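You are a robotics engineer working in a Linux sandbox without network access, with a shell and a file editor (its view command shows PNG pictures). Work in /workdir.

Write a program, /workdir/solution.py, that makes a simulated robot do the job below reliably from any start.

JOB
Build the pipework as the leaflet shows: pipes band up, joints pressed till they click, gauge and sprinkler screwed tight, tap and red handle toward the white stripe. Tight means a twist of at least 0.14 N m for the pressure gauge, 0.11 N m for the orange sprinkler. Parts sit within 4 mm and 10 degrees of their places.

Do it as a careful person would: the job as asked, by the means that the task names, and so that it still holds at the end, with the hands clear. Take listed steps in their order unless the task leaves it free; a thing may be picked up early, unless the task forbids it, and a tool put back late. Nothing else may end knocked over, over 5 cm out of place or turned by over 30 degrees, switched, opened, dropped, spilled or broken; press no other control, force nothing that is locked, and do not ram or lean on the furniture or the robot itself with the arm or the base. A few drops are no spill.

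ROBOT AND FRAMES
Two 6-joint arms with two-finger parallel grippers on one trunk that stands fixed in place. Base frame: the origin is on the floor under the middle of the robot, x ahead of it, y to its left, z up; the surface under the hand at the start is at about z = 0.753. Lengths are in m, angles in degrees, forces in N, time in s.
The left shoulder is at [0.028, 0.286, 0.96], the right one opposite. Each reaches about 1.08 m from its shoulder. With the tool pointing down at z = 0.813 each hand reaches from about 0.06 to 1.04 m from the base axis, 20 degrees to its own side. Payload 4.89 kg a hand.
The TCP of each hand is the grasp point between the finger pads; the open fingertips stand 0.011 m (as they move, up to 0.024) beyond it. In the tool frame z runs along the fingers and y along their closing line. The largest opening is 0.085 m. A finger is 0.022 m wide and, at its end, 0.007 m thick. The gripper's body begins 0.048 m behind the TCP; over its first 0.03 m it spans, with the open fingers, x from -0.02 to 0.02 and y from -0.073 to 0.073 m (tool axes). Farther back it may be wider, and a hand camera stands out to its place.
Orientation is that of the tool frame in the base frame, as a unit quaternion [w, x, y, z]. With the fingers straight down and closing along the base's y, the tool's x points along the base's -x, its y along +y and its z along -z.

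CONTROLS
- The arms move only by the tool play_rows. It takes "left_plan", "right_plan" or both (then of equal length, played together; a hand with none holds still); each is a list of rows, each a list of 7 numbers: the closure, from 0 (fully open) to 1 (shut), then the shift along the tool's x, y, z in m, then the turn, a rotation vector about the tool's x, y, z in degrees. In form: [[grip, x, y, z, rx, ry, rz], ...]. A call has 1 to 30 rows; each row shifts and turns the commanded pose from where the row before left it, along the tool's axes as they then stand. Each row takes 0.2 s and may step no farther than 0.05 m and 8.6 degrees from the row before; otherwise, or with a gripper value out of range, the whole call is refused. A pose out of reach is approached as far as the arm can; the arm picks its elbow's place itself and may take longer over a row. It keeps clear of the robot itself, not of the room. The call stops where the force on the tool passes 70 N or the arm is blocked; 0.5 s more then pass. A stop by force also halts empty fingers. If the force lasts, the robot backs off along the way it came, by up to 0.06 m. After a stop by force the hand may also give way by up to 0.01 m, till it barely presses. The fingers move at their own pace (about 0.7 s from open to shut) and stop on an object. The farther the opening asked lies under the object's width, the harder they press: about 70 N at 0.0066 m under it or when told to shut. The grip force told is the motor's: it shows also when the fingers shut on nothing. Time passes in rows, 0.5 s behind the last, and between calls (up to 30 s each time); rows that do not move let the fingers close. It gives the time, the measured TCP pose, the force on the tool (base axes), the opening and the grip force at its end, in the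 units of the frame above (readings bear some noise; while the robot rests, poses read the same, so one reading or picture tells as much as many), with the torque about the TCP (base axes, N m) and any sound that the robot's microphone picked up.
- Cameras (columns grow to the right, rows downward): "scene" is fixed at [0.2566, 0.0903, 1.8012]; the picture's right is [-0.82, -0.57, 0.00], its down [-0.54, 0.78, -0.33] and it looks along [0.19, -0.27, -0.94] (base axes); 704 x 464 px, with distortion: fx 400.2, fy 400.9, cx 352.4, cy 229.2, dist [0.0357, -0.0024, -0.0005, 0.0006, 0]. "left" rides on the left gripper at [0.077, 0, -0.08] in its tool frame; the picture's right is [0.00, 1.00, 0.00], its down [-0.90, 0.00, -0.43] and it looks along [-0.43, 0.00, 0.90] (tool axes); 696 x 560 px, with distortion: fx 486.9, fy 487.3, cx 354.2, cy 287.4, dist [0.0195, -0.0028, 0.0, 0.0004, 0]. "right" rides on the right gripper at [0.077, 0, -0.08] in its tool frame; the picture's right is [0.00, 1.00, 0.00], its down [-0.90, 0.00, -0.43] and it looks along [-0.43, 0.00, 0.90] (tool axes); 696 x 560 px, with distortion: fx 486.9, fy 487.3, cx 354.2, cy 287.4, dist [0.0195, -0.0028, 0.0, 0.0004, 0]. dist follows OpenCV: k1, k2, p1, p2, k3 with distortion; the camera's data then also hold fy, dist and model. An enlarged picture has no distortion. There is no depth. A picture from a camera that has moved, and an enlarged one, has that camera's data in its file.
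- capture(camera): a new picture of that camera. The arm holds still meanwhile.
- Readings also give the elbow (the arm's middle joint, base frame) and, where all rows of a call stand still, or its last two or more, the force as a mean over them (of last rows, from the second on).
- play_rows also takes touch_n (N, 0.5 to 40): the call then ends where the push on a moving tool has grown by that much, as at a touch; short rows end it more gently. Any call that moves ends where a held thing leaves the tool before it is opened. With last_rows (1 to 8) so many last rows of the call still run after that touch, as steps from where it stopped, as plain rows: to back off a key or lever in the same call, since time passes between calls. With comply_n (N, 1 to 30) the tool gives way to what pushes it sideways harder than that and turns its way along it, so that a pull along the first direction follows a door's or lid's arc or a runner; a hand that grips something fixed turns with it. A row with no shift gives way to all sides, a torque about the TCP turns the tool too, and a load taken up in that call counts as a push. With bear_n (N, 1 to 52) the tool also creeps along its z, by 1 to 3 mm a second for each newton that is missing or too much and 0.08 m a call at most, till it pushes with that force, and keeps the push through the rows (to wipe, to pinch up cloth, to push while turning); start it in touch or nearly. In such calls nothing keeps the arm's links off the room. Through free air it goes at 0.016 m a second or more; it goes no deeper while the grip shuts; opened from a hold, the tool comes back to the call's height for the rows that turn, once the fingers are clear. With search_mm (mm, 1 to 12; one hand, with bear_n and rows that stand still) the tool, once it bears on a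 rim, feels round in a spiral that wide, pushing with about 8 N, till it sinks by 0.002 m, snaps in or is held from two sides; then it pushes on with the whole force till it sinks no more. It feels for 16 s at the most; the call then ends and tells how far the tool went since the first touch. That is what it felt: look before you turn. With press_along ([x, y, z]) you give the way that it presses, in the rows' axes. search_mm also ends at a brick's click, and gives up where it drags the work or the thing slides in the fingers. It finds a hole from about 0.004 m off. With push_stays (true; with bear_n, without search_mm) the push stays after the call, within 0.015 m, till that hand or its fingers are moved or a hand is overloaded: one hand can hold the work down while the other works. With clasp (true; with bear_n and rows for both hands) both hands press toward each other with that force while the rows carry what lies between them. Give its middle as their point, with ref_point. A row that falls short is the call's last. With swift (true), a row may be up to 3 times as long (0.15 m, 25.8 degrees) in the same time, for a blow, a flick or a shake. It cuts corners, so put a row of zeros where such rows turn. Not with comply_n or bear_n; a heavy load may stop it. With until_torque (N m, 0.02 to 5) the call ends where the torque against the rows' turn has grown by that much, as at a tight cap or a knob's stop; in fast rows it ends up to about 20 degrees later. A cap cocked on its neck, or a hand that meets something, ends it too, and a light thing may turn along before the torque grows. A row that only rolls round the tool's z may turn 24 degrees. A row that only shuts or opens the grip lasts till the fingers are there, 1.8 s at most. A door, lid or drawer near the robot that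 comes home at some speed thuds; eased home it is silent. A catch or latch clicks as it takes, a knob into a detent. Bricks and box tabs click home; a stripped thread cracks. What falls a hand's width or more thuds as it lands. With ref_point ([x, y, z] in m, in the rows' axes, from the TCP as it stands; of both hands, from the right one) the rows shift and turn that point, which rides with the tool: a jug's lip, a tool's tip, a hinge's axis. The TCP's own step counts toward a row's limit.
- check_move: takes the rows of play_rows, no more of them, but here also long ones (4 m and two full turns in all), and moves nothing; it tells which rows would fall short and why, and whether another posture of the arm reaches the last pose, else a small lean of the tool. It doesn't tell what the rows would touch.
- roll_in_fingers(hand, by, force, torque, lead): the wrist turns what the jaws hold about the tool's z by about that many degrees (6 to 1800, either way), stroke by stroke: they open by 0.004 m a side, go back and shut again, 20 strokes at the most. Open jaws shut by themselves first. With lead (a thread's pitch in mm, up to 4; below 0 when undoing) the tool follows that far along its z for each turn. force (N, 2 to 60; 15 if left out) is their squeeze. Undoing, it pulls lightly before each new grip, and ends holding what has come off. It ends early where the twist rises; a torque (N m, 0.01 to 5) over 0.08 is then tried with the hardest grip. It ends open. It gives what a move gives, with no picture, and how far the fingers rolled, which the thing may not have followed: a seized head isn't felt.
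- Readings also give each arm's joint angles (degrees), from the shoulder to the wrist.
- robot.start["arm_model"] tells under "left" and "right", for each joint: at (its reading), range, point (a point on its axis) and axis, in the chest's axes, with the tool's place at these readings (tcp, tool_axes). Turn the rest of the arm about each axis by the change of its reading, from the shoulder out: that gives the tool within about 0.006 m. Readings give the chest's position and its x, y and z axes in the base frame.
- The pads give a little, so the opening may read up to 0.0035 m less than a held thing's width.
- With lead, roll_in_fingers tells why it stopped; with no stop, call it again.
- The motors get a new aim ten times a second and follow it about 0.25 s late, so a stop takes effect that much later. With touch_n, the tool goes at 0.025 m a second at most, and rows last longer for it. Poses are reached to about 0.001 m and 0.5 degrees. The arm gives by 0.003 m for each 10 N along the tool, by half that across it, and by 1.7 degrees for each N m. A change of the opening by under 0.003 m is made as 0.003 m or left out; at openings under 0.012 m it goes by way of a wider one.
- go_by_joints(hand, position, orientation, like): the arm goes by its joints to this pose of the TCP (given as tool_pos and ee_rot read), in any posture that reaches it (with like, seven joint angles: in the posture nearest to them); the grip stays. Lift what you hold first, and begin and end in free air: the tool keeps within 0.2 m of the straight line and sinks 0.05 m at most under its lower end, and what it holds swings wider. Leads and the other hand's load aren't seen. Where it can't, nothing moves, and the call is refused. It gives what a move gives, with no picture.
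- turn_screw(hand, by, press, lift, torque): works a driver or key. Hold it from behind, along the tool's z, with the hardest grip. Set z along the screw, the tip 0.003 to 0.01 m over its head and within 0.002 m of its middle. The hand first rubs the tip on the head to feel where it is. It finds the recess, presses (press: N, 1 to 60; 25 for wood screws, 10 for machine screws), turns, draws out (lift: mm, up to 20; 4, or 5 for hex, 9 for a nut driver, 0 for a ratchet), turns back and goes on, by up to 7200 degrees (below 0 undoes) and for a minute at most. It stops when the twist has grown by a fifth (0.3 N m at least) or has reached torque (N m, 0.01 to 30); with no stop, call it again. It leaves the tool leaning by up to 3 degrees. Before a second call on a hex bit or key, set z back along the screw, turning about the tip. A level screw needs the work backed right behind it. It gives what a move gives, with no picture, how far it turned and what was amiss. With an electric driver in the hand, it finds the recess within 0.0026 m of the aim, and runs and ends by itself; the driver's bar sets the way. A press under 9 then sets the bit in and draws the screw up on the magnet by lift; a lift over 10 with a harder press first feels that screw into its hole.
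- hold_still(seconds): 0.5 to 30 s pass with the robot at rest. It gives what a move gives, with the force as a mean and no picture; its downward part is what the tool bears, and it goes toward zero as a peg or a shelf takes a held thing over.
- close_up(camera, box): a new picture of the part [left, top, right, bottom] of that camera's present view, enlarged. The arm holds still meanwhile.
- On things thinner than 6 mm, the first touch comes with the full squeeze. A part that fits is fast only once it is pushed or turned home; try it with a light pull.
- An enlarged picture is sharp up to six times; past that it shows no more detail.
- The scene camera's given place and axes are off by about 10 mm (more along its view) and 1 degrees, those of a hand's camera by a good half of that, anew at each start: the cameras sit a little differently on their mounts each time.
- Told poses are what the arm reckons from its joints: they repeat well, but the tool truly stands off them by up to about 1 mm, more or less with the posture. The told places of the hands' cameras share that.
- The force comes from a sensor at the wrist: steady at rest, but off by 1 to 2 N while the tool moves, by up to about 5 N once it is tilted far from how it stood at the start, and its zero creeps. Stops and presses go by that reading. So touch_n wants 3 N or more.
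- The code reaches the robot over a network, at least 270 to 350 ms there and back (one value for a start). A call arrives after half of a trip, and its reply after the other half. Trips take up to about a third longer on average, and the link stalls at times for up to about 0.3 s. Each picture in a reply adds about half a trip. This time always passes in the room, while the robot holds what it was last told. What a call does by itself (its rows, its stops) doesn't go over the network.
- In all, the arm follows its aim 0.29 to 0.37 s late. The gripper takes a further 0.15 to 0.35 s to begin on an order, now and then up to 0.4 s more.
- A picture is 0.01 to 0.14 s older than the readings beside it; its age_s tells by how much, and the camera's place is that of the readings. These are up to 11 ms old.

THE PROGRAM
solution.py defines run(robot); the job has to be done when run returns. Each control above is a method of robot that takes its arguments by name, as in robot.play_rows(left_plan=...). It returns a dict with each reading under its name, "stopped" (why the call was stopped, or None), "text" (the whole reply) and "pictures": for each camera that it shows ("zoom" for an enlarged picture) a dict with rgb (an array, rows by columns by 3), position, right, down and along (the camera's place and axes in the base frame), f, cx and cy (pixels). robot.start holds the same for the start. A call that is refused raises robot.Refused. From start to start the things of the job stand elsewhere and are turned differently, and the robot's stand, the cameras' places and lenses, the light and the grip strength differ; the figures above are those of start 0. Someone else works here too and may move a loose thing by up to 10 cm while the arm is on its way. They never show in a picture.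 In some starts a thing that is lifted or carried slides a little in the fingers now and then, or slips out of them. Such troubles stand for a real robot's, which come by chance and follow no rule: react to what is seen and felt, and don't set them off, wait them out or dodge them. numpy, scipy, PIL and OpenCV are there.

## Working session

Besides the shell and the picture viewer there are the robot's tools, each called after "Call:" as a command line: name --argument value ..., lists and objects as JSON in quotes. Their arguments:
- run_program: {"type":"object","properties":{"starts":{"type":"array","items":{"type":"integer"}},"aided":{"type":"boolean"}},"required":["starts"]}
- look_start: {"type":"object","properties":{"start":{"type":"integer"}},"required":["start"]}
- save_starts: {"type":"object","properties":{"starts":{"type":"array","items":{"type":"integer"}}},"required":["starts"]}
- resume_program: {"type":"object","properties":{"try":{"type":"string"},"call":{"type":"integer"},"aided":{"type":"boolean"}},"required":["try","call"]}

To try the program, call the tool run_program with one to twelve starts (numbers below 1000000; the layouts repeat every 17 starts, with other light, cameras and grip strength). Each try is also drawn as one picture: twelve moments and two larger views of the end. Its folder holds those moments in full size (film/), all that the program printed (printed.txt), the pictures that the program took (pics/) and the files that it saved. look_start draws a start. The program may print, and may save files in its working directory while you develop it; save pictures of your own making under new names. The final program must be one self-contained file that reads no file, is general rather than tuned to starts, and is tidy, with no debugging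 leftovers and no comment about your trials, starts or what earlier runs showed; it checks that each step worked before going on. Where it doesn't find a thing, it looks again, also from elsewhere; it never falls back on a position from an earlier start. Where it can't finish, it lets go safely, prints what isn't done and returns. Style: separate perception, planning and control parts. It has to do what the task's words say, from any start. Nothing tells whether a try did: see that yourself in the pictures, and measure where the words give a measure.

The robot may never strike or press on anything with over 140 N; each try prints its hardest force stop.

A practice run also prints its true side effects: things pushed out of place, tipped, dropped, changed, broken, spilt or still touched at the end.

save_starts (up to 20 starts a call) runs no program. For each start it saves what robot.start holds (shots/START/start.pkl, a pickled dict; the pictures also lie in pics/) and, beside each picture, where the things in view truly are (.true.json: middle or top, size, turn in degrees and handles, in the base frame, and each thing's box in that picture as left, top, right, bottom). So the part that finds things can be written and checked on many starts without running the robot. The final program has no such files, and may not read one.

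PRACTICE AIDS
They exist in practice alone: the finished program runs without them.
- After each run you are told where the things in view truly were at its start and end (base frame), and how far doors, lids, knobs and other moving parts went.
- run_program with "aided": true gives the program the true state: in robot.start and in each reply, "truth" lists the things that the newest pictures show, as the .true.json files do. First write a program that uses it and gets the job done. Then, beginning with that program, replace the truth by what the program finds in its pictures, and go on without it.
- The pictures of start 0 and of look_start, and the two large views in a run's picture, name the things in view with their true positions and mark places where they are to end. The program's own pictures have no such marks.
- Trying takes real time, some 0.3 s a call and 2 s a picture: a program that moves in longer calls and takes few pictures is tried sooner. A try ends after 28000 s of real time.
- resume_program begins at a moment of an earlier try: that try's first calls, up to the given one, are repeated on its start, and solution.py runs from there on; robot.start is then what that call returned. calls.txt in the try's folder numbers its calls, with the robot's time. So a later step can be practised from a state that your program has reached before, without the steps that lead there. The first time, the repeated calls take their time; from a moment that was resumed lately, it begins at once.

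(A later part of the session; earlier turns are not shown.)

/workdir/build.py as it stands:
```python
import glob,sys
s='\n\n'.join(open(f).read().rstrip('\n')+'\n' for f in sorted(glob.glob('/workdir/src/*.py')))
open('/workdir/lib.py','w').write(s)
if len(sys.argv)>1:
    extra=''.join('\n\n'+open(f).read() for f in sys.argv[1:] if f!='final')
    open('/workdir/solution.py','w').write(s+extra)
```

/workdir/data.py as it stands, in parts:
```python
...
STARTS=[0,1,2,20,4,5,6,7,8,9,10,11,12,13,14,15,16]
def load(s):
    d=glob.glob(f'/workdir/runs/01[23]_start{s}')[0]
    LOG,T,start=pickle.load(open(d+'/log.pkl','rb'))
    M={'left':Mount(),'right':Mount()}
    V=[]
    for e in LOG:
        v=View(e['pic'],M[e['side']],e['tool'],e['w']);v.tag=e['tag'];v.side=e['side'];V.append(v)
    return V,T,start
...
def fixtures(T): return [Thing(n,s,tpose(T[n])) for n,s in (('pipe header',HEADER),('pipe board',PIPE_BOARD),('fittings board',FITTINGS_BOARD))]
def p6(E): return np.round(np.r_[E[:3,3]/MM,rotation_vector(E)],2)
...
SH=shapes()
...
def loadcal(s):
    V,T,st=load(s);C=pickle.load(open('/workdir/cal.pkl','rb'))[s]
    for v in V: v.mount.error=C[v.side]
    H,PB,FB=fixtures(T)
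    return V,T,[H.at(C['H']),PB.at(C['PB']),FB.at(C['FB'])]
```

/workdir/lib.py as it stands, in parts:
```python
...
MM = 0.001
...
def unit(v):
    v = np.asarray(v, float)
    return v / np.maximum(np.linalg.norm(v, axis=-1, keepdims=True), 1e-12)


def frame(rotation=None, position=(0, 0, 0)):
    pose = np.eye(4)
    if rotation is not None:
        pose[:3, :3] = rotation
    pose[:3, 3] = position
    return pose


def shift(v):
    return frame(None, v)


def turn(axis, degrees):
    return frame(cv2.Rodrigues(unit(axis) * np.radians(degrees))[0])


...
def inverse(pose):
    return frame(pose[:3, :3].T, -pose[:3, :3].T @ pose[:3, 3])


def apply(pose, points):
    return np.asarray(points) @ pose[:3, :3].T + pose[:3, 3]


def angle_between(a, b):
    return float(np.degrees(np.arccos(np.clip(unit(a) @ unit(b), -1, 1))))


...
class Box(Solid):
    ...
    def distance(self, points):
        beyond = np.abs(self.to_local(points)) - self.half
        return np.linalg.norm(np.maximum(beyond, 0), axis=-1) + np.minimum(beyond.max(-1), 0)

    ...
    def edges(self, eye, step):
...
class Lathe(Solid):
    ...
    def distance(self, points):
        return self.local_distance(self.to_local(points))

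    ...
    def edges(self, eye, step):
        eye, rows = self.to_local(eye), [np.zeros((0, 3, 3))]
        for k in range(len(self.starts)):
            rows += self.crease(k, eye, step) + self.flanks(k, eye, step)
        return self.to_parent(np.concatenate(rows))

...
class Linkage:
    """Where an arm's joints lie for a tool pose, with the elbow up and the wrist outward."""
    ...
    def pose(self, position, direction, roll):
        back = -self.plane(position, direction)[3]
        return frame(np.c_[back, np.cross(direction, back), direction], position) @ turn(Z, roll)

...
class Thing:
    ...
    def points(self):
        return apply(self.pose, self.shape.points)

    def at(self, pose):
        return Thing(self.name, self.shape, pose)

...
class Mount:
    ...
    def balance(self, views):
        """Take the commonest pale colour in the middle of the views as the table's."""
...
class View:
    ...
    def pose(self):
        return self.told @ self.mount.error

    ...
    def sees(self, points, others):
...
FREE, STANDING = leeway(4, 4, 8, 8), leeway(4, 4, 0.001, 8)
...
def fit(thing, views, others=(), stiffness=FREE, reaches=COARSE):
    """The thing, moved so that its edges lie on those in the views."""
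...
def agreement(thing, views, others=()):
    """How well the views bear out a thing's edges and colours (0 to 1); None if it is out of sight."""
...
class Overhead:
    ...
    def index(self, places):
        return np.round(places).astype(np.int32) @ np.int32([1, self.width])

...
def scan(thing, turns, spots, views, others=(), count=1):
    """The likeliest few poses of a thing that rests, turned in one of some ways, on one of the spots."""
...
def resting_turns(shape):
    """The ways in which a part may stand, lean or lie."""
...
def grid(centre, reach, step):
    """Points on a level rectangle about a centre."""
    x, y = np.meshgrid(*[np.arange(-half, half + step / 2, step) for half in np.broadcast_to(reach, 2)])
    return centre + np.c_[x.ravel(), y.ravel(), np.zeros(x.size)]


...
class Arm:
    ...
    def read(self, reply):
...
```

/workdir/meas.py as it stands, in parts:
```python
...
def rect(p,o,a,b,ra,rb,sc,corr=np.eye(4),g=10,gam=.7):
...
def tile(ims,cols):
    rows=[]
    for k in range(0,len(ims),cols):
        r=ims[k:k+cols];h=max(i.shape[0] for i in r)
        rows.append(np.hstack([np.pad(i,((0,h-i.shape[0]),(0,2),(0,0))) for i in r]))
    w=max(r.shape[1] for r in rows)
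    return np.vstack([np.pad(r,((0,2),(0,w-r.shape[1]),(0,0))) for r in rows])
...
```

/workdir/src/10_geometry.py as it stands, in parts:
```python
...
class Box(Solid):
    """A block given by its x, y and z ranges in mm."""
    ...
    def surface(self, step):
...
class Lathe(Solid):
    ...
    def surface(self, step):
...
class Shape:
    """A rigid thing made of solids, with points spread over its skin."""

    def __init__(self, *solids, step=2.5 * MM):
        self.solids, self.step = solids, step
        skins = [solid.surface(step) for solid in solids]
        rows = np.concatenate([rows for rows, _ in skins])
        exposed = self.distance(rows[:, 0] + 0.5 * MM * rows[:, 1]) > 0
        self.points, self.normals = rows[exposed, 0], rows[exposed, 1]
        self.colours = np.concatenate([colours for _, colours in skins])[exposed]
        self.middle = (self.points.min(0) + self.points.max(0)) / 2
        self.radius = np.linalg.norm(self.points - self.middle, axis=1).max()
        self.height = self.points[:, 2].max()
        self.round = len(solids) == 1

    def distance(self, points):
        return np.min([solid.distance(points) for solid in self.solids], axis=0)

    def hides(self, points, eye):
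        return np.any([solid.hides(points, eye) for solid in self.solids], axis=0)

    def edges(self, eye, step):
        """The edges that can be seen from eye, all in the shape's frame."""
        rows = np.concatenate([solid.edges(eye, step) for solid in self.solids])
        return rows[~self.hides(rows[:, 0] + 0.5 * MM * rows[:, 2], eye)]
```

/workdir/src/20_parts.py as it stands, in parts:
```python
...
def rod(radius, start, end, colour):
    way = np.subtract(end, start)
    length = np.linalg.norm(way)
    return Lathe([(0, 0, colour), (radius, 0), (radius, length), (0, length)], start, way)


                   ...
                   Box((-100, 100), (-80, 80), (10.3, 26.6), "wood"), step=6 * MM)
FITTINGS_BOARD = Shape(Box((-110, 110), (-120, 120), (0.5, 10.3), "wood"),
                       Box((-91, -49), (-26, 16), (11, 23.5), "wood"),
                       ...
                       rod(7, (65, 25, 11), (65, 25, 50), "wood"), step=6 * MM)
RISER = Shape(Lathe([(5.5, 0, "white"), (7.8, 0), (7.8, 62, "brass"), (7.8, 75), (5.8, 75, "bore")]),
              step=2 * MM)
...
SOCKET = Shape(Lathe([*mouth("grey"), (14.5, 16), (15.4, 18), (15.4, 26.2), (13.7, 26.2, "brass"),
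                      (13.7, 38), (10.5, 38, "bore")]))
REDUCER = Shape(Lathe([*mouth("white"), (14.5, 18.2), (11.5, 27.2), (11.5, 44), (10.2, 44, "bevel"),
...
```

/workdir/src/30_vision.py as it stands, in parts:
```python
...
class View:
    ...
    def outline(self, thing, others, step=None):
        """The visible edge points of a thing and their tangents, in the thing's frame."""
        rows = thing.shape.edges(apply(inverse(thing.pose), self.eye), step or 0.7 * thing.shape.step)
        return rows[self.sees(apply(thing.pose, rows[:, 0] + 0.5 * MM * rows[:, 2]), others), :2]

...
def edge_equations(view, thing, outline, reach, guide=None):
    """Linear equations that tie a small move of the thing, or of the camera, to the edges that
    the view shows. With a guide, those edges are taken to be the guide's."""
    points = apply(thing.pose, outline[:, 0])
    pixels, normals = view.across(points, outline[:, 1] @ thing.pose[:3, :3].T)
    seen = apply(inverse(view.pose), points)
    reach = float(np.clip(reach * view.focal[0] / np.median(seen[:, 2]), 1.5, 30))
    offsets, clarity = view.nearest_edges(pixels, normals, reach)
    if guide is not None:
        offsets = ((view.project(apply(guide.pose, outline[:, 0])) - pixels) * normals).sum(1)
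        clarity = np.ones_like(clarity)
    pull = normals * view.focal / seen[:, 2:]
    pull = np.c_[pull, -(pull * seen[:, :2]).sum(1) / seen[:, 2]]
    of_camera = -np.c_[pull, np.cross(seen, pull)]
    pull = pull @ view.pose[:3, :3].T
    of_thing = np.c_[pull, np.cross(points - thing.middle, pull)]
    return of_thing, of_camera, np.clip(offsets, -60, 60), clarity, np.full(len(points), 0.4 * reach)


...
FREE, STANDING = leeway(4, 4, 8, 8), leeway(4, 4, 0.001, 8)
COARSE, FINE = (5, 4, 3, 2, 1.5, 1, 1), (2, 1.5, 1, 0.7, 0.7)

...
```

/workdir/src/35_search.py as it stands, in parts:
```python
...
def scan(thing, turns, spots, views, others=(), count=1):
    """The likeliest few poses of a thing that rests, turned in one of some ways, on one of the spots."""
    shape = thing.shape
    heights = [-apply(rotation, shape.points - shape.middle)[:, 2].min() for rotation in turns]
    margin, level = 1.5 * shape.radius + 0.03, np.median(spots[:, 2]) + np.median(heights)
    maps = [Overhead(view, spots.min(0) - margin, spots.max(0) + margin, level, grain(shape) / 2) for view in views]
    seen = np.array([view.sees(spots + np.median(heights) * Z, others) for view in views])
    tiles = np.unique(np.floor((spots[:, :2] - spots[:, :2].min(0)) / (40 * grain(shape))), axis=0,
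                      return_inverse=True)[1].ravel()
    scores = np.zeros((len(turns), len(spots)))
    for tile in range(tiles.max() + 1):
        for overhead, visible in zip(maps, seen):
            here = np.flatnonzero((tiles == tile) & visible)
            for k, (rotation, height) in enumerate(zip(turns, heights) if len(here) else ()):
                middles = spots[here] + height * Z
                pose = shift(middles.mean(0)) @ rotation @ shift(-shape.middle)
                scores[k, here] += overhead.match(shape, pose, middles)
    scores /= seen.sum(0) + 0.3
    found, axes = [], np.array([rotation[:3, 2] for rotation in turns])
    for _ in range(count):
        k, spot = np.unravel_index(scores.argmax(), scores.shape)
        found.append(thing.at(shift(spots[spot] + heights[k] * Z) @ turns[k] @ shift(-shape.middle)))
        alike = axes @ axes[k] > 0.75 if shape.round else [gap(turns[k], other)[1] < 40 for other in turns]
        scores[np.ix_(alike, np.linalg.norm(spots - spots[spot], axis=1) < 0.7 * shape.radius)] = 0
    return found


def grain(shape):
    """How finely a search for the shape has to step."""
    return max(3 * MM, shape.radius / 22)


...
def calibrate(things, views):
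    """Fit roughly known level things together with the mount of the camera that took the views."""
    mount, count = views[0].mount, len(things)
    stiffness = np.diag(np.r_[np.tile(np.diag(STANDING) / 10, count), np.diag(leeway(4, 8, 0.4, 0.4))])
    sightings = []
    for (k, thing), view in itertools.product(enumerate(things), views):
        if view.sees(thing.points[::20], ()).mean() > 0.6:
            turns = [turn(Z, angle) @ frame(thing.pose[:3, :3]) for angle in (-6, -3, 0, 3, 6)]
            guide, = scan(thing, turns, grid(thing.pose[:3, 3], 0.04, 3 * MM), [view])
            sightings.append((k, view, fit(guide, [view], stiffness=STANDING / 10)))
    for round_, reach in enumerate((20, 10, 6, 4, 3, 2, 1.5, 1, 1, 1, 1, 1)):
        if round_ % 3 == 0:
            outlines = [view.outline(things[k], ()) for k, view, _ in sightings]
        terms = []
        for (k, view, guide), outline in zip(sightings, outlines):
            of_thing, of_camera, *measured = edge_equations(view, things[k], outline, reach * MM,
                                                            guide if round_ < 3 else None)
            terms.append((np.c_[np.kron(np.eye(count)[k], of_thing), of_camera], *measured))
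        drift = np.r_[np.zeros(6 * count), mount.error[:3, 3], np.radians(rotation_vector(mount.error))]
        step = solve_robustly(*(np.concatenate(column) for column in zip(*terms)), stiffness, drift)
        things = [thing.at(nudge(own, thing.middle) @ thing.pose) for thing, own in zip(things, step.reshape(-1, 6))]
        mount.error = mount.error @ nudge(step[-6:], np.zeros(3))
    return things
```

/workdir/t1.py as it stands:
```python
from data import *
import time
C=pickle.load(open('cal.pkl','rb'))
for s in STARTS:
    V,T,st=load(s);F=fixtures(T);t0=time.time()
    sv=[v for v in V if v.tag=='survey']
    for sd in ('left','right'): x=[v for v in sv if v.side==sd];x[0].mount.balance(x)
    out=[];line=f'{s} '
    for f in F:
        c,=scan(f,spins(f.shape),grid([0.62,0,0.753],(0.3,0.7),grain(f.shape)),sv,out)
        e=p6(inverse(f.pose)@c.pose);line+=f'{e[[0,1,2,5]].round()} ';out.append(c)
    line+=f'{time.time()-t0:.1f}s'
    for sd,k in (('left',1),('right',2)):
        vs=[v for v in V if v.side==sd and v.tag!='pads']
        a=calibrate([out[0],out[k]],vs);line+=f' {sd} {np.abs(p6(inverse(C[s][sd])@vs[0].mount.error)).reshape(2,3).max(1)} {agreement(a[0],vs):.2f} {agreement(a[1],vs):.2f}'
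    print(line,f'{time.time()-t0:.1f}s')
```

```bash
cd /workdir && export OMP_NUM_THREADS=1; cat > t2.py <<'EOF'
from data import *
V,T,st=load(13);F=fixtures(T)
vs=[v for v in V if v.side=='left' and v.tag!='pads'];vs[0].mount.balance(vs[:2])
thing=F[0].at(shift([.008,-.005,-.004])@F[0].pose)
for view in vs:
    if view.sees(thing.points[::20], ()).mean() > 0.6:
        turns = [turn(Z, angle) @ frame(thing.pose[:3, :3]) for angle in (-6, -3, 0, 3, 6)]
        g, = scan(thing, turns, grid(thing.pose[:3, 3], 0.04, 3 * MM), [view])
        f=fit(g, [view], stiffness=STANDING / 10)
        f2=fit(g, [view], stiffness=STANDING / 10,reaches=(8,7,6,5,5,4,4,3,2,1))
        print(view.tag,p6(inverse(F[0].pose)@g.pose),p6(inverse(F[0].pose)@f.pose),agreement(f,[view]),p6(inverse(F[0].pose)@f2.pose),agreement(f2,[view]))
EOF
python3 t2.py
```

```text
survey [ 7.59 -5.24 -7.4   0.    0.    0.  ] [ 8.66  1.38 12.25 -0.   -0.   -0.16] 0.48456092572250664 [ 8.68  1.38 12.23 -0.   -0.   -0.16] 0.48559189915225237
survey [ 9.95  1.05 -7.4   0.    0.    0.  ] [ 2.82 -0.93 10.2  -0.   -0.    0.22] 0.5161182918717 [ 2.82 -0.93 10.2  -0.   -0.    0.22] 0.5156312132123018
cal [ 4.92 -8.53 -7.4   0.    0.    0.  ] [ 0.62 -1.45 10.54 -0.    0.    0.37] 0.4648372385226447 [ 0.66 -1.16 11.43 -0.    0.    0.45] 0.4799072989399059
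cal [ 1.62 -5.86 -7.4   0.    0.    0.  ] [ 0.03  1.93 10.2  -0.   -0.   -0.11] 0.48998178336680914 [ 0.02  1.9  10.25 -0.   -0.   -0.15] 0.4900587858390133
cal [-4.97 -0.52 -7.4   0.    0.    0.  ] [-0.83  0.41 -2.96 -0.   -0.    0.  ] 0.2493476441124728 [ 3.83  2.29  8.89 -0.   -0.    0.18] 0.5376896575594672
cal [-11.88   7.8   -7.4    0.     0.     0.  ] [-7.64  3.06  5.69  0.   -0.    0.25] 0.2900755294042591 [-1.08  1.59 10.15  0.   -0.    0.26] 0.5234064146807605
```

```bash
cd /workdir && export OMP_NUM_THREADS=1; python3 - <<'EOF'
s=open('src/35_search.py').read()
s=s.replace("fit(guide, [view], stiffness=STANDING / 10)","fit(guide, [view], (), STANDING / 10, WIDE)")
open('src/35_search.py','w').write(s)
s=open('src/30_vision.py').read()
s=s.replace("COARSE, FINE = (5, 4, 3, 2, 1.5, 1, 1), (2, 1.5, 1, 0.7, 0.7)","WIDE, COARSE, FINE = (9, 8, 7, 6, 5, 5, 4, 4, 3, 3, 2, 1), (5, 4, 3, 2.5, 2, 1.5, 1, 1), (2, 1.5, 1, 0.7, 0.7)")
open('src/30_vision.py','w').write(s)
EOF
python3 build.py; python3 t1.py | sed 's/  */ /g' | sed 's/\[.*s left/ left/'
```

```text
0  left [7.11 0.92] 0.12 0.21 right [13.26 0.58] 0.16 0.11 5.5s
1  left [9.58 1.2 ] 0.09 0.19 right [0.86 0.05] 0.51 0.30 4.4s
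2  left [14.99 0.72] 0.11 0.17 right [18.65 1.54] 0.19 0.15 4.3s
20  left [20.4 1.88] 0.16 0.21 right [5.98 0.59] 0.29 0.19 4.2s
4  left [8.54 0.66] 0.16 0.21 right [66.63 2.46] 0.06 0.07 4.4s
5  left [3.22 0.27] 0.37 0.36 right [16.75 0.9 ] 0.08 0.09 4.7s
6  left [15.02 1.21] 0.08 0.15 right [5.63 0.41] 0.29 0.15 4.4s
7  left [3.57 0.71] 0.38 0.20 right [29.85 0.94] 0.09 0.09 4.5s
8  left [14.9 1.52] 0.06 0.22 right [10.26 1.54] 0.11 0.08 4.2s
9  left [0.03 0. ] 0.57 0.53 right [7.32 0.89] 0.15 0.11 4.4s
10  left [13.35 1.03] 0.17 0.21 right [5.93 0.75] 0.24 0.20 4.5s
11  left [19.58 0.43] 0.13 0.24 right [15.06 0.87] 0.16 0.11 4.4s
12  left [9.62 0.98] 0.15 0.23 right [13.35 0.36] 0.09 0.06 4.7s
13  left [16.51 2.21] 0.10 0.18 right [24.34 1.56] 0.06 0.09 4.2s
14  left [9.27 0.83] 0.08 0.26 right [4.74 0.95] 0.26 0.21 4.7s
15  left [1.95 0.37] 0.47 0.49 right [7.5 0.91] 0.16 0.15 4.6s
16  left [3. 0.7] 0.25 0.22 right [23. 0.51] 0.09 0.11 4.5s
```

```bash
cd /workdir && export OMP_NUM_THREADS=1; python3 - <<'EOF'
s=open('src/35_search.py').read()
s=s.replace("sightings.append((k, view, fit(guide, [view], (), STANDING / 10, WIDE)))","sightings.append((k, view, inverse(view.pose) @ fit(guide, [view], (), STANDING / 10, WIDE).pose))")
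open('src/35_search.py','w').write(s)
s=open('src/30_vision.py').read()
s=s.replace("apply(guide.pose, outline[:, 0])","apply(view.pose @ guide, outline[:, 0])").replace("With a guide, those edges are taken to be the guide's.","A guide, the thing's pose in the camera's frame, stands in for those edges.")
open('src/30_vision.py','w').write(s)
EOF
python3 build.py; python3 t1.py | sed 's/  */ /g' | sed 's/\[.*s left/ left/'
```

```text
0  left [0.48 0.04] 0.58 0.50 right [0.11 0. ] 0.52 0.28 5.8s
1  left [0.1 0.02] 0.58 0.51 right [0.85 0.05] 0.51 0.30 4.4s
2  left [0.11 0.03] 0.54 0.50 right [0.13 0.02] 0.51 0.30 4.1s
20  left [0.19 0.03] 0.54 0.47 right [0.05 0.01] 0.57 0.34 4.2s
4  left [0.29 0.04] 0.53 0.51 right [9.14 0.82] 0.31 0.11 4.8s
5  left [0.18 0.03] 0.58 0.54 right [0.18 0.02] 0.57 0.30 5.7s
6  left [0.12 0.02] 0.55 0.52 right [0.12 0.07] 0.56 0.28 5.2s
7  left [0.26 0.04] 0.54 0.46 right [0.05 0.01] 0.59 0.29 5.2s
8  left [1.97 0.1 ] 0.55 0.49 right [0.05 0.02] 0.60 0.31 4.8s
9  left [0.03 0. ] 0.57 0.53 right [0.17 0.03] 0.60 0.33 4.8s
10  left [0.29 0.04] 0.49 0.48 right [0.18 0.02] 0.56 0.31 5.0s
11  left [0.26 0.08] 0.54 0.52 right [0.62 0.11] 0.57 0.32 4.9s
12  left [0.25 0.04] 0.50 0.49 right [0.27 0.06] 0.49 0.35 5.0s
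13  left [0.03 0.01] 0.57 0.56 right [0.66 0.04] 0.52 0.34 4.5s
14  left [0.09 0.01] 0.57 0.53 right [0.38 0.05] 0.51 0.33 4.9s
15  left [0.14 0.02] 0.56 0.54 right [0.27 0.02] 0.56 0.34 4.7s
16  left [0.11 0.02] 0.54 0.50 right [0.27 0.03] 0.53 0.31 4.8s
```

```bash
cd /workdir && export OMP_NUM_THREADS=1; python3 - <<'EOF'
s=open('src/10_geometry.py').read()
s=s.replace('''    """A rigid thing made of solids, with points spread over its skin."""

    def __init__(self, *solids, step=2.5 * MM):
        self.solids, self.step = solids, step
        skins = [solid.surface(step) for solid in solids]''','''    """A rigid thing made of solids, with points spread over its skin. Faint solids show no edges."""

    def __init__(self, *solids, faint=(), step=2.5 * MM):
        self.solids, self.distinct, self.step = solids + faint, solids, step
        skins = [solid.surface(step) for solid in self.solids]''').replace("self.round = len(solids) == 1","self.round = len(self.solids) == 1 and isinstance(solids[0], Lathe)").replace("solid.edges(eye, step) for solid in self.solids","solid.edges(eye, step) for solid in self.distinct")
open('src/10_geometry.py','w').write(s)
s=open('src/20_parts.py').read()
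i=s.index('FITTINGS_BOARD =');j=s.index('RISER =')
s=s[:i]+'''FITTINGS_BOARD = Shape(Box((-110, 110), (-120, 120), (0.5, 10.3), "wood"), step=6 * MM,
                       faint=(Box((-91, -49), (-26, 16), (10, 23.5), "wood"),
                              rod(10, (-70, 75, 10), (-70, 75, 28), "wood"),
                              rod(14.6, (65, 85, 10), (65, 85, 31), "wood"),
                              rod(10, (65, 85, 31), (65, 85, 47), "wood"),
                              rod(7, (65, 25, 10), (65, 25, 50), "wood")))
'''+s[j:]
open('src/20_parts.py','w').write(s)
EOF
python3 build.py; cat > t2.py <<'EOF'
from data import *
V,T,st=load(4);F=fixtures(T)
vs=[v for v in V if v.side=='right' and v.tag!='pads'];vs[0].mount.balance(vs[:2])
for F0 in F[0],F[2]:
  thing=F0.at(shift([.008,-.005,-.004])@F0.pose)
  for view in vs:
    if view.sees(thing.points[::20], ()).mean() > 0.6:
        turns = [turn(Z, angle) @ frame(thing.pose[:3, :3]) for angle in (-6, -3, 0, 3, 6)]
        g, = scan(thing, turns, grid(thing.pose[:3, 3], 0.04, 3 * MM), [view])
        f=fit(g, [view], (), STANDING / 10,WIDE)
        print(view.tag,p6(inverse(F0.pose)@g.pose),p6(inverse(F0.pose)@f.pose),agreement(f,[view]))
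EOF
python3 t2.py
```

```text
survey [ 4.5  -5.36 -7.4   0.    0.    0.  ] [ 2.84 -6.65 22.6  -0.   -0.   -0.21] 0.38003074676846893
survey [ 7.17  0.79 -7.4   0.    0.    0.  ] [-2.41  2.8  20.24 -0.   -0.    0.04] 0.35054116103722
cal [-3.95 -4.62 -7.4   0.    0.   -3.  ] [ 1.8   4.63 20.85 -0.   -0.   -0.07] 0.4401434602065896
cal [23.33 -9.14 -7.4   0.    0.    0.  ] [10.89 -2.01  6.19 -0.    0.   -0.49] 0.20782240563037077
cal [21.41 -6.84 -7.4   0.    0.    0.  ] [20.92 -2.19 20.7   0.   -0.   -0.17] 0.30750693675900886
cal [-9.37  6.5  -7.4   0.    0.    0.  ] [ 0.61 -5.66 18.91  0.    0.   -0.22] 0.3605003578738396
survey [ 1.33 19.19 -4.5   0.    0.   -3.  ] [  0.37  22.35 -16.75  -0.    -0.    -2.18] 0.16770838635027688
survey [ 5.63  4.51 -4.5   0.    0.    0.  ] [ 5.21  4.15 -1.31 -0.    0.   -0.19] 0.31077453170554803
fit [-2.81 -2.25 -4.5   0.    0.    0.  ] [ 0.28 -4.71 -8.73  0.   -0.   -0.14] 0.31953749721611435
fit [-9.58  6.19 -4.5   0.    0.    3.  ] [-4.5   2.26 -6.41  0.    0.   -0.11] 0.3903753532922087
fit [-6.06  0.47 -4.5   0.    0.    0.  ] [ -7.81  -2.4  -14.4    0.    -0.    -0.19] 0.3803008185070946
fit [ -2.03 -11.22  -4.5    0.     0.     0.  ] [ -1.37 -12.31  -9.37   0.    -0.    -0.39] 0.3285116734362047
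```

```bash
cd /workdir && export OMP_NUM_THREADS=1; python3 - <<'EOF'
s=open('src/35_search.py').read()
s=s.replace('''    tiles = np.unique(np.floor((spots[:, :2] - spots[:, :2].min(0)) / (40 * grain(shape))), axis=0,
                      return_inverse=True)[1].ravel()
''','''    tile_size = np.array([0.13, 0.13, 0.12 * grain(shape) / shape.radius]) * grain(shape) / (3 * MM)
    tiles = np.unique((spots - spots.min(0)) // tile_size, axis=0, return_inverse=True)[1].ravel()
''').replace("0.12 * grain(shape) / shape.radius]) * grain(shape) / (3 * MM)","0]) * grain(shape) / (3 * MM) + 5 * MM")
s=s.replace("np.array([0.13, 0.13, 0]) * grain(shape) / (3 * MM) + 5 * MM","(45 * grain(shape), 45 * grain(shape), 5 * MM)")
s=s.replace('''            guide, = scan(thing, turns, grid(thing.pose[:3, 3], 0.04, 3 * MM), [view])
''','''            spots = [grid(thing.pose[:3, 3] + rise * MM * Z, 0.04, 3 * MM) for rise in range(-27, 28, 9)]
            guide, = scan(thing, turns, np.concatenate(spots), [view])
''').replace("(-6, -3, 0, 3, 6)","(-4, -2, 0, 2, 4)")
open('src/35_search.py','w').write(s)
EOF
python3 build.py; python3 t1.py | sed 's/  */ /g' | sed 's/\[.*s left/ left/'
```

```text
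0  left [0.47 0.04] 0.58 0.50 right [0.15 0.01] 0.52 0.40 6.2s
1  left [0.1 0.02] 0.58 0.51 right [0.84 0.06] 0.51 0.46 5.1s
2  left [0.11 0.03] 0.54 0.50 right [0.11 0.02] 0.51 0.41 5.2s
20  left [0.19 0.03] 0.54 0.47 right [0.06 0. ] 0.57 0.50 4.9s
4  left [0.29 0.04] 0.53 0.51 right [0.23 0.05] 0.45 0.36 5.4s
5  left [0.09 0.03] 0.58 0.55 right [0.18 0.01] 0.57 0.13 5.8s
6  left [0.12 0.02] 0.55 0.52 right [0.13 0.08] 0.56 0.41 5.3s
7  left [0.26 0.04] 0.54 0.46 right [0.05 0.02] 0.59 0.31 5.1s
8  left [1.97 0.1 ] 0.55 0.49 right [0.06 0.02] 0.60 0.43 4.4s
9  left [0.03 0. ] 0.57 0.53 right [0.17 0.03] 0.60 0.52 5.1s
10  left [0.29 0.04] 0.49 0.48 right [0.17 0.02] 0.56 0.48 5.1s
11  left [0.26 0.08] 0.54 0.52 right [0.63 0.11] 0.57 0.50 5.1s
12  left [0.49 0.08] 0.36 0.48 right [4.92 1.73] 0.18 0.27 5.0s
13  left [0.04 0.01] 0.57 0.56 right [0.65 0.05] 0.52 0.54 4.6s
14  left [0.09 0.01] 0.56 0.53 right [0.45 0.05] 0.50 0.46 4.6s
15  left [0.14 0.02] 0.56 0.54 right [0.25 0.02] 0.56 0.54 4.1s
16  left [0.12 0.02] 0.54 0.50 right [0.24 0.03] 0.53 0.44 4.3s
```

```bash
cd /workdir && export OMP_NUM_THREADS=1; sed -i 's/^for s in STARTS:/for s in [int(a) for a in __import__("sys").argv[1:]] or STARTS:/' t1.py; python3 t1.py 5 7 12; python3 -c "
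from data import *
V,T,st=load(12)
cv2.imwrite('v/a.png',tile([cv2.resize(v.rgb[...,::-1],None,fx=.6,fy=.6,interpolation=cv2.INTER_AREA) for v in V if v.tag=='survey'],4))
"
```

```text
5 [-9.  1. -8.  0.] [ 2.  2. -5.  4.] [  7. -14.  -6. -91.] 3.0s left [0.09 0.03] 0.58 0.55 right [0.18 0.01] 0.57 0.13 5.5s
7 [2. 4. 3. 3.] [  -3.    7.    6. -176.] [  0. -23.   6.  87.] 2.0s left [0.26 0.04] 0.54 0.46 right [0.05 0.02] 0.59 0.31 4.3s
12 [67.  6. -2.  4.] [-10.   1.   1.   1.] [-3.  5.  0. -1.] 2.2s left [0.49 0.08] 0.36 0.48 right [4.92 1.73] 0.18 0.27 4.3s
```

View /workdir/v/a.png

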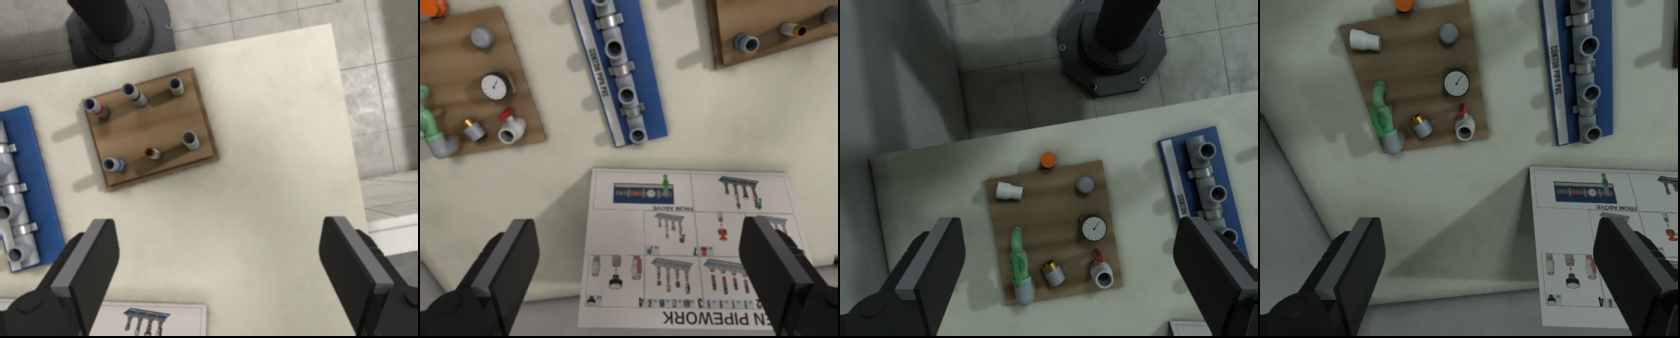

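```bash
cd /workdir && export OMP_NUM_THREADS=1; cat > t3.py <<'EOF'
from data import *
import time,sys
G=pickle.load(open('gt.pkl','rb'))
for s in [int(a) for a in sys.argv[1:]] or STARTS:
    V,T,F=loadcal(s)
    for sd in ('left','right'): x=[v for v in V if v.side==sd and v.tag=='survey'];x[0].mount.balance(x)
    P={n:Thing(n,SH[n],G[s][n]) for n in SH};loose=['orange sprinkler','threaded socket','white reducer']
    known=F+[p for n,p in P.items() if n not in loose]
    line=f'{s:2d} '
    for n,p in P.items():
        if n in loose: continue
        vs=[v for v in V if v.tag==('pipes' if 'pipe' in n and 'cap' not in n else 'fit')][:3]
        oth=[k for k in known if k is not p]
        line+=f'{100*agreement(fit(p,vs,oth),vs,oth):.0f} '
    vs=[v for v in V if v.tag=='fit'][:3]
    t0=time.time()
    for n in loose:
        g=grid(F[2].pose[:3,3],.24,3*MM);b=g+[0,0,.0108];b=b[F[2].distance(b)<.004];g=np.r_[g,b]
        for k in known: g=g[k.distance(g+[0,0,.008])>0]
        cs=[fit(c,vs,known) for c in scan(P[n],resting_turns(SH[n]),g,vs,known,count=6)]
        sc=[agreement(c,vs,known) or 0 for c in cs]
        ok=[np.linalg.norm(c.middle-P[n].middle)<.003 and angle_between(c.axis,P[n].axis)<8 for c in cs]
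        line+='| '+' '.join(f'{100*a:.0f}'+'*'*int(o) for a,o in zip(sc,ok));known.append(P[n])
    print(line,f'{time.time()-t0:.1f}s')
EOF
python3 t3.py
```

```text
 0 58 59 56 64 52 19 50 45 55 64 | 36* 23 11 9 9 6| 13 10* 7 9 11 6| 45* 18 15 23 26 43 6.5s
 1 61 63 54 66 52 17 50 45 63 54 | 39* 21 21 15 10 9| 5* 13 16 5* 7 19| 50* 25 17 22 18 34 6.4s
 2 56 51 49 62 49 10 52 45 61 66 | 58* 35 17 15 14 15| 14 30* 6 10 6 7| 62* 30 33 11 39 34 6.7s
20 46 51 43 58 43 17 52 47 59 68 | 54* 33 54* 14 17 12| 47* 11 15 11 16 9| 57* 28 37 25 22 29 6.6s
 4 59 55 47 61 48 14 47 42 49 59 | 41* 24 10 10 8 12| 4* 12 4 8 17 8| 47* 33 35 52 39 13 6.6s
 5 56 55 51 63 47 16 54 49 66 69 | 47* 29 13 14 12 10| 46* 13 13 14 7 13| 65* 35 25 21 6 14 6.5s
 6 54 59 47 61 49 16 50 45 58 64 | 53* 29 14 12 14 12| 34* 11 6 9 9 9| 58* 35 35 17 30 37 6.3s
 7 53 53 48 61 50 14 53 47 62 70 | 33 27 15 16 13 10| 11 32* 2 9 8 10| 13 29 46* 13 13 28 6.2s
 8 59 61 50 63 50 14 54 48 64 65 | 54* 36 15 16 17 15| 45* 13 6 10 9 0| 52* 40 25 6 31 27 6.3s
 9 49 49 44 56 42 17 55 46 68 65 | 54* 16 10 15 10 12| 7* 16 11 13 15 6| 50* 30 28 40 50 8 6.2s
10 52 53 47 58 46 14 49 41 59 60 | 35* 17 16 19 13 18| 7* 12 21 7* 10 8| 32 43* 64 25 24 15 6.6s
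11 57 56 50 63 51 16 53 46 68 67 | 38* 17 15 19 16 11| 7* 21 11 9 4 8| 65* 40 17 32 37 35 6.5s
12 49 47 42 54 42 16 51 46 63 67 | 49* 20 49* 17 16 11| 10 8* 8 8 0 10| 60* 30 31 25 49 56 6.6s
13 55 56 51 59 45 16 53 47 67 70 | 51* 31 13 11 14 12| 5* 11 9 36 10 13| 64* 33 35 35 26 22 6.6s
14 57 55 48 63 50 12 54 48 65 69 | 38* 17 17 21 15 13| 49* 12 37 9 15 7| 66* 20 38 31 18 15 6.4s
15 57 58 50 66 55 17 52 47 65 67 | 17 39* 15 19 18 9| 12 32* 5 9 13 9| 42* 31 28 12 29 56* 6.5s
16 54 56 46 55 43 13 51 46 60 65 | 54* 38 12 13 14 13| 11 34* 7 27* 8 8| 31 43* 22 24 17 12 6.7s
```

```bash
cd /workdir && export OMP_NUM_THREADS=1; python3 - <<'EOF'
s=open('src/20_parts.py').read()
s=s.replace('(5.8, 75, "bore")]','(5.8, 75, "bevel")]').replace('(10.5, 38, "bore")]','(10.5, 38, "bevel"), (10.5, 18, "bore")]')
open('src/20_parts.py','w').write(s)
s=open('t3.py').read()
s=s.replace("line+='| '+' '.join(f'{100*a:.0f}'+'*'*int(o) for a,o in zip(sc,ok))","line+='| '+' '.join(f'{100*a:.0f}'+('*' if o else f'({np.linalg.norm(c.middle-P[n].middle)/MM:.0f},{angle_between(c.axis,P[n].axis):.0f},{sum(len(v.outline(c,known)) for v in vs)})') for a,o,c in zip(sc,ok,cs) if o or a>.75*max(sc))")
open('t3.py','w').write(s)
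EOF
python3 build.py; python3 t3.py
```

```text
 0 58 59 56 64 52 44 50 45 55 64 | 36*| 41*| 45* 43(218,46,165) 6.5s
 1 61 63 54 66 52 43 50 45 63 54 | 39*| 43*| 50* 6.1s
 2 56 51 49 62 49 23 52 45 61 66 | 58*| 30*| 62* 6.0s
20 46 51 43 58 43 35 52 47 59 68 | 54* 54*| 47*| 57* 6.2s
 4 59 55 47 61 48 39 47 42 49 59 | 41*| 39*| 47* 52(186,66,153) 6.1s
 5 56 55 51 63 47 31 54 49 66 69 | 47*| 46*| 65* 6.3s
 6 54 59 47 61 49 35 50 45 58 64 | 53*| 34*| 58* 6.2s
 7 53 53 48 61 50 33 53 47 62 70 | 33(5,16,387) 27(3,178,568)| 32*| 46* 6.0s
 8 59 61 50 63 50 42 54 48 64 65 | 54*| 45*| 52* 40(99,81,141) 6.0s
 9 49 49 44 56 42 36 55 46 68 65 | 54*| 50*| 50* 40(329,147,143) 50(293,129,180) 6.1s
10 52 53 47 58 46 36 49 41 59 60 | 35*| 49* 49*| 43* 64(334,23,118) 6.5s
11 57 56 50 63 51 37 53 46 68 67 | 38*| 45*| 65* 6.4s
12 49 47 42 54 42 29 51 46 63 67 | 49* 49*| 43*| 60* 49(349,137,172) 56(355,43,118) 6.2s
13 55 56 51 59 45 42 53 47 67 70 | 51*| 58*| 64* 6.3s
14 57 55 48 63 50 27 54 48 65 69 | 38*| 49*| 66* 6.1s
15 57 58 50 66 55 33 52 47 65 67 | 39*| 32*| 42* 56* 6.6s
16 54 56 46 55 43 31 51 46 60 65 | 54*| 41*| 43* 6.8s
```

```bash
cd /workdir && export OMP_NUM_THREADS=1
python3 -c "
from data import *
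V,T,st=load(5)
for sd in ('right','left'):
    m=st['arm_model'][sd];L=Linkage(m,np.array(st['chest position']))
    print(sd,{k:np.round(v,3) for k,v in L.__dict__.items()},st[sd+'_elbow'],m['tcp'])
    if sd=='right':
      for i in range(7): print(m['at'][i],m['range'][i],m['point'][i],m['axis'][i])
"; grep -h -i -B1 -A1 "forearm" runs/01[01]_*/printed.txt runs/01[01]_*/calls.txt runs/009*/printed.txt 2>/dev/null | cut -c1-220 | head -8; python3 -c "
import cv2,numpy as np
a=[cv2.imread(f'/workdir/shots/{s}/pics/000_scene.png') for s in (10,11)]
cv2.imwrite('/workdir/v/a.png',np.hstack(a))"
```

```text
right {'root': array([ 0.06, -0.42,  0.96]), 'upper': np.float64(0.425), 'fore': np.float64(0.392), 'offset': np.float64(0.127), 'outward': np.float64(0.1), 'stem': np.float64(0.242)} [0.115, -0.3961, 1.3809] [0.5448, -0.1319, 0.1202]
16.96 [-170.0, 170.0] [0.06, -0.42, 0.0] [0.0, 0.0, 1.0]
8.13 [-95.0, 112.0] [0.0197, -0.288, 0.0] [-0.2918, 0.9565, 0.0]
0.0 [0.0, 0.0] [0.0197, -0.288, 0.0] [0.0, 0.0, 0.0]
90.46 [2.0, 164.0] [0.1154, -0.3958, 0.4207] [-0.2918, 0.9565, 0.0]
98.6 [-66.0, 273.0] [0.4862, -0.2827, 0.3622] [0.2918, -0.9565, 0.0]
89.96 [-170.0, 170.0] [0.4491, -0.1612, 0.3622] [-0.9565, -0.2918, -0.0002]
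16.95 [-175.0, 175.0] [0.5448, -0.132, 0.2622] [0.0, 0.0007, -1.0]
left {'root': array([0.06, 0.42, 0.96]), 'upper': np.float64(0.425), 'fore': np.float64(0.392), 'offset': np.float64(-0.127), 'outward': np.float64(0.1), 'stem': np.float64(0.242)} [0.1009, 0.419, 1.383] [0.6027, 0.3654, 0.128]
```

View /workdir/v/a.png

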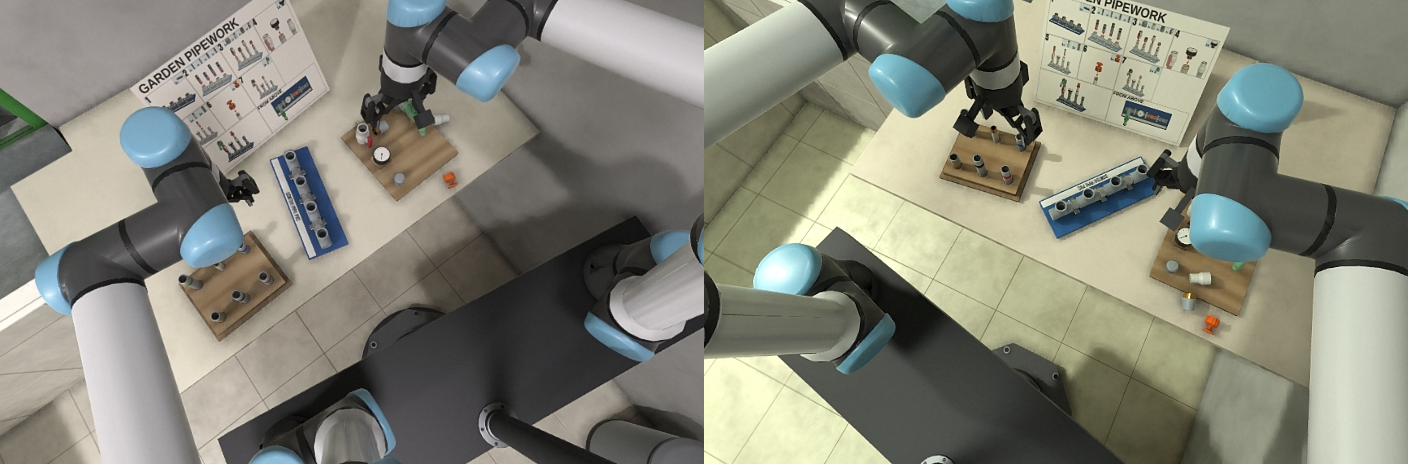

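```bash
cd /workdir && export OMP_NUM_THREADS=1; cat > t4.py <<'EOF'
from data import *
ims=[]
for s in STARTS:
    V,T,F=loadcal(s);B=F[2].pose
    a=unit((F[2].pose[:3,3]-F[1].pose[:3,3])*[1,1,0]);b=np.cross(Z,a)
    vs=[v for v in V if v.side=='right']
    line=B[:3,3]+.32*a+np.linspace(-.15,.3,30)[:,None]*b
    v=max(vs,key=lambda v:v.sees(line+.03*a,[]).sum())
    p=dict(rgb=v.rgb,right=v.pose[:3,0],down=v.pose[:3,1],along=v.pose[:3,2],position=v.eye,f=v.focal[0],fy=v.focal[1],cx=v.lens[0,2],cy=v.lens[1,2])
    im=rect(p,B[:3,3],a,b,(80,480),(-300,450),.53,g=100,gam=.8);cv2.putText(im,f'{s}',(25,40),0,.7,(0,255,255),2);ims.append(im)
cv2.imwrite('v/a.png',tile(ims,9))
EOF
python3 t4.py
```

```text
(no output)
```

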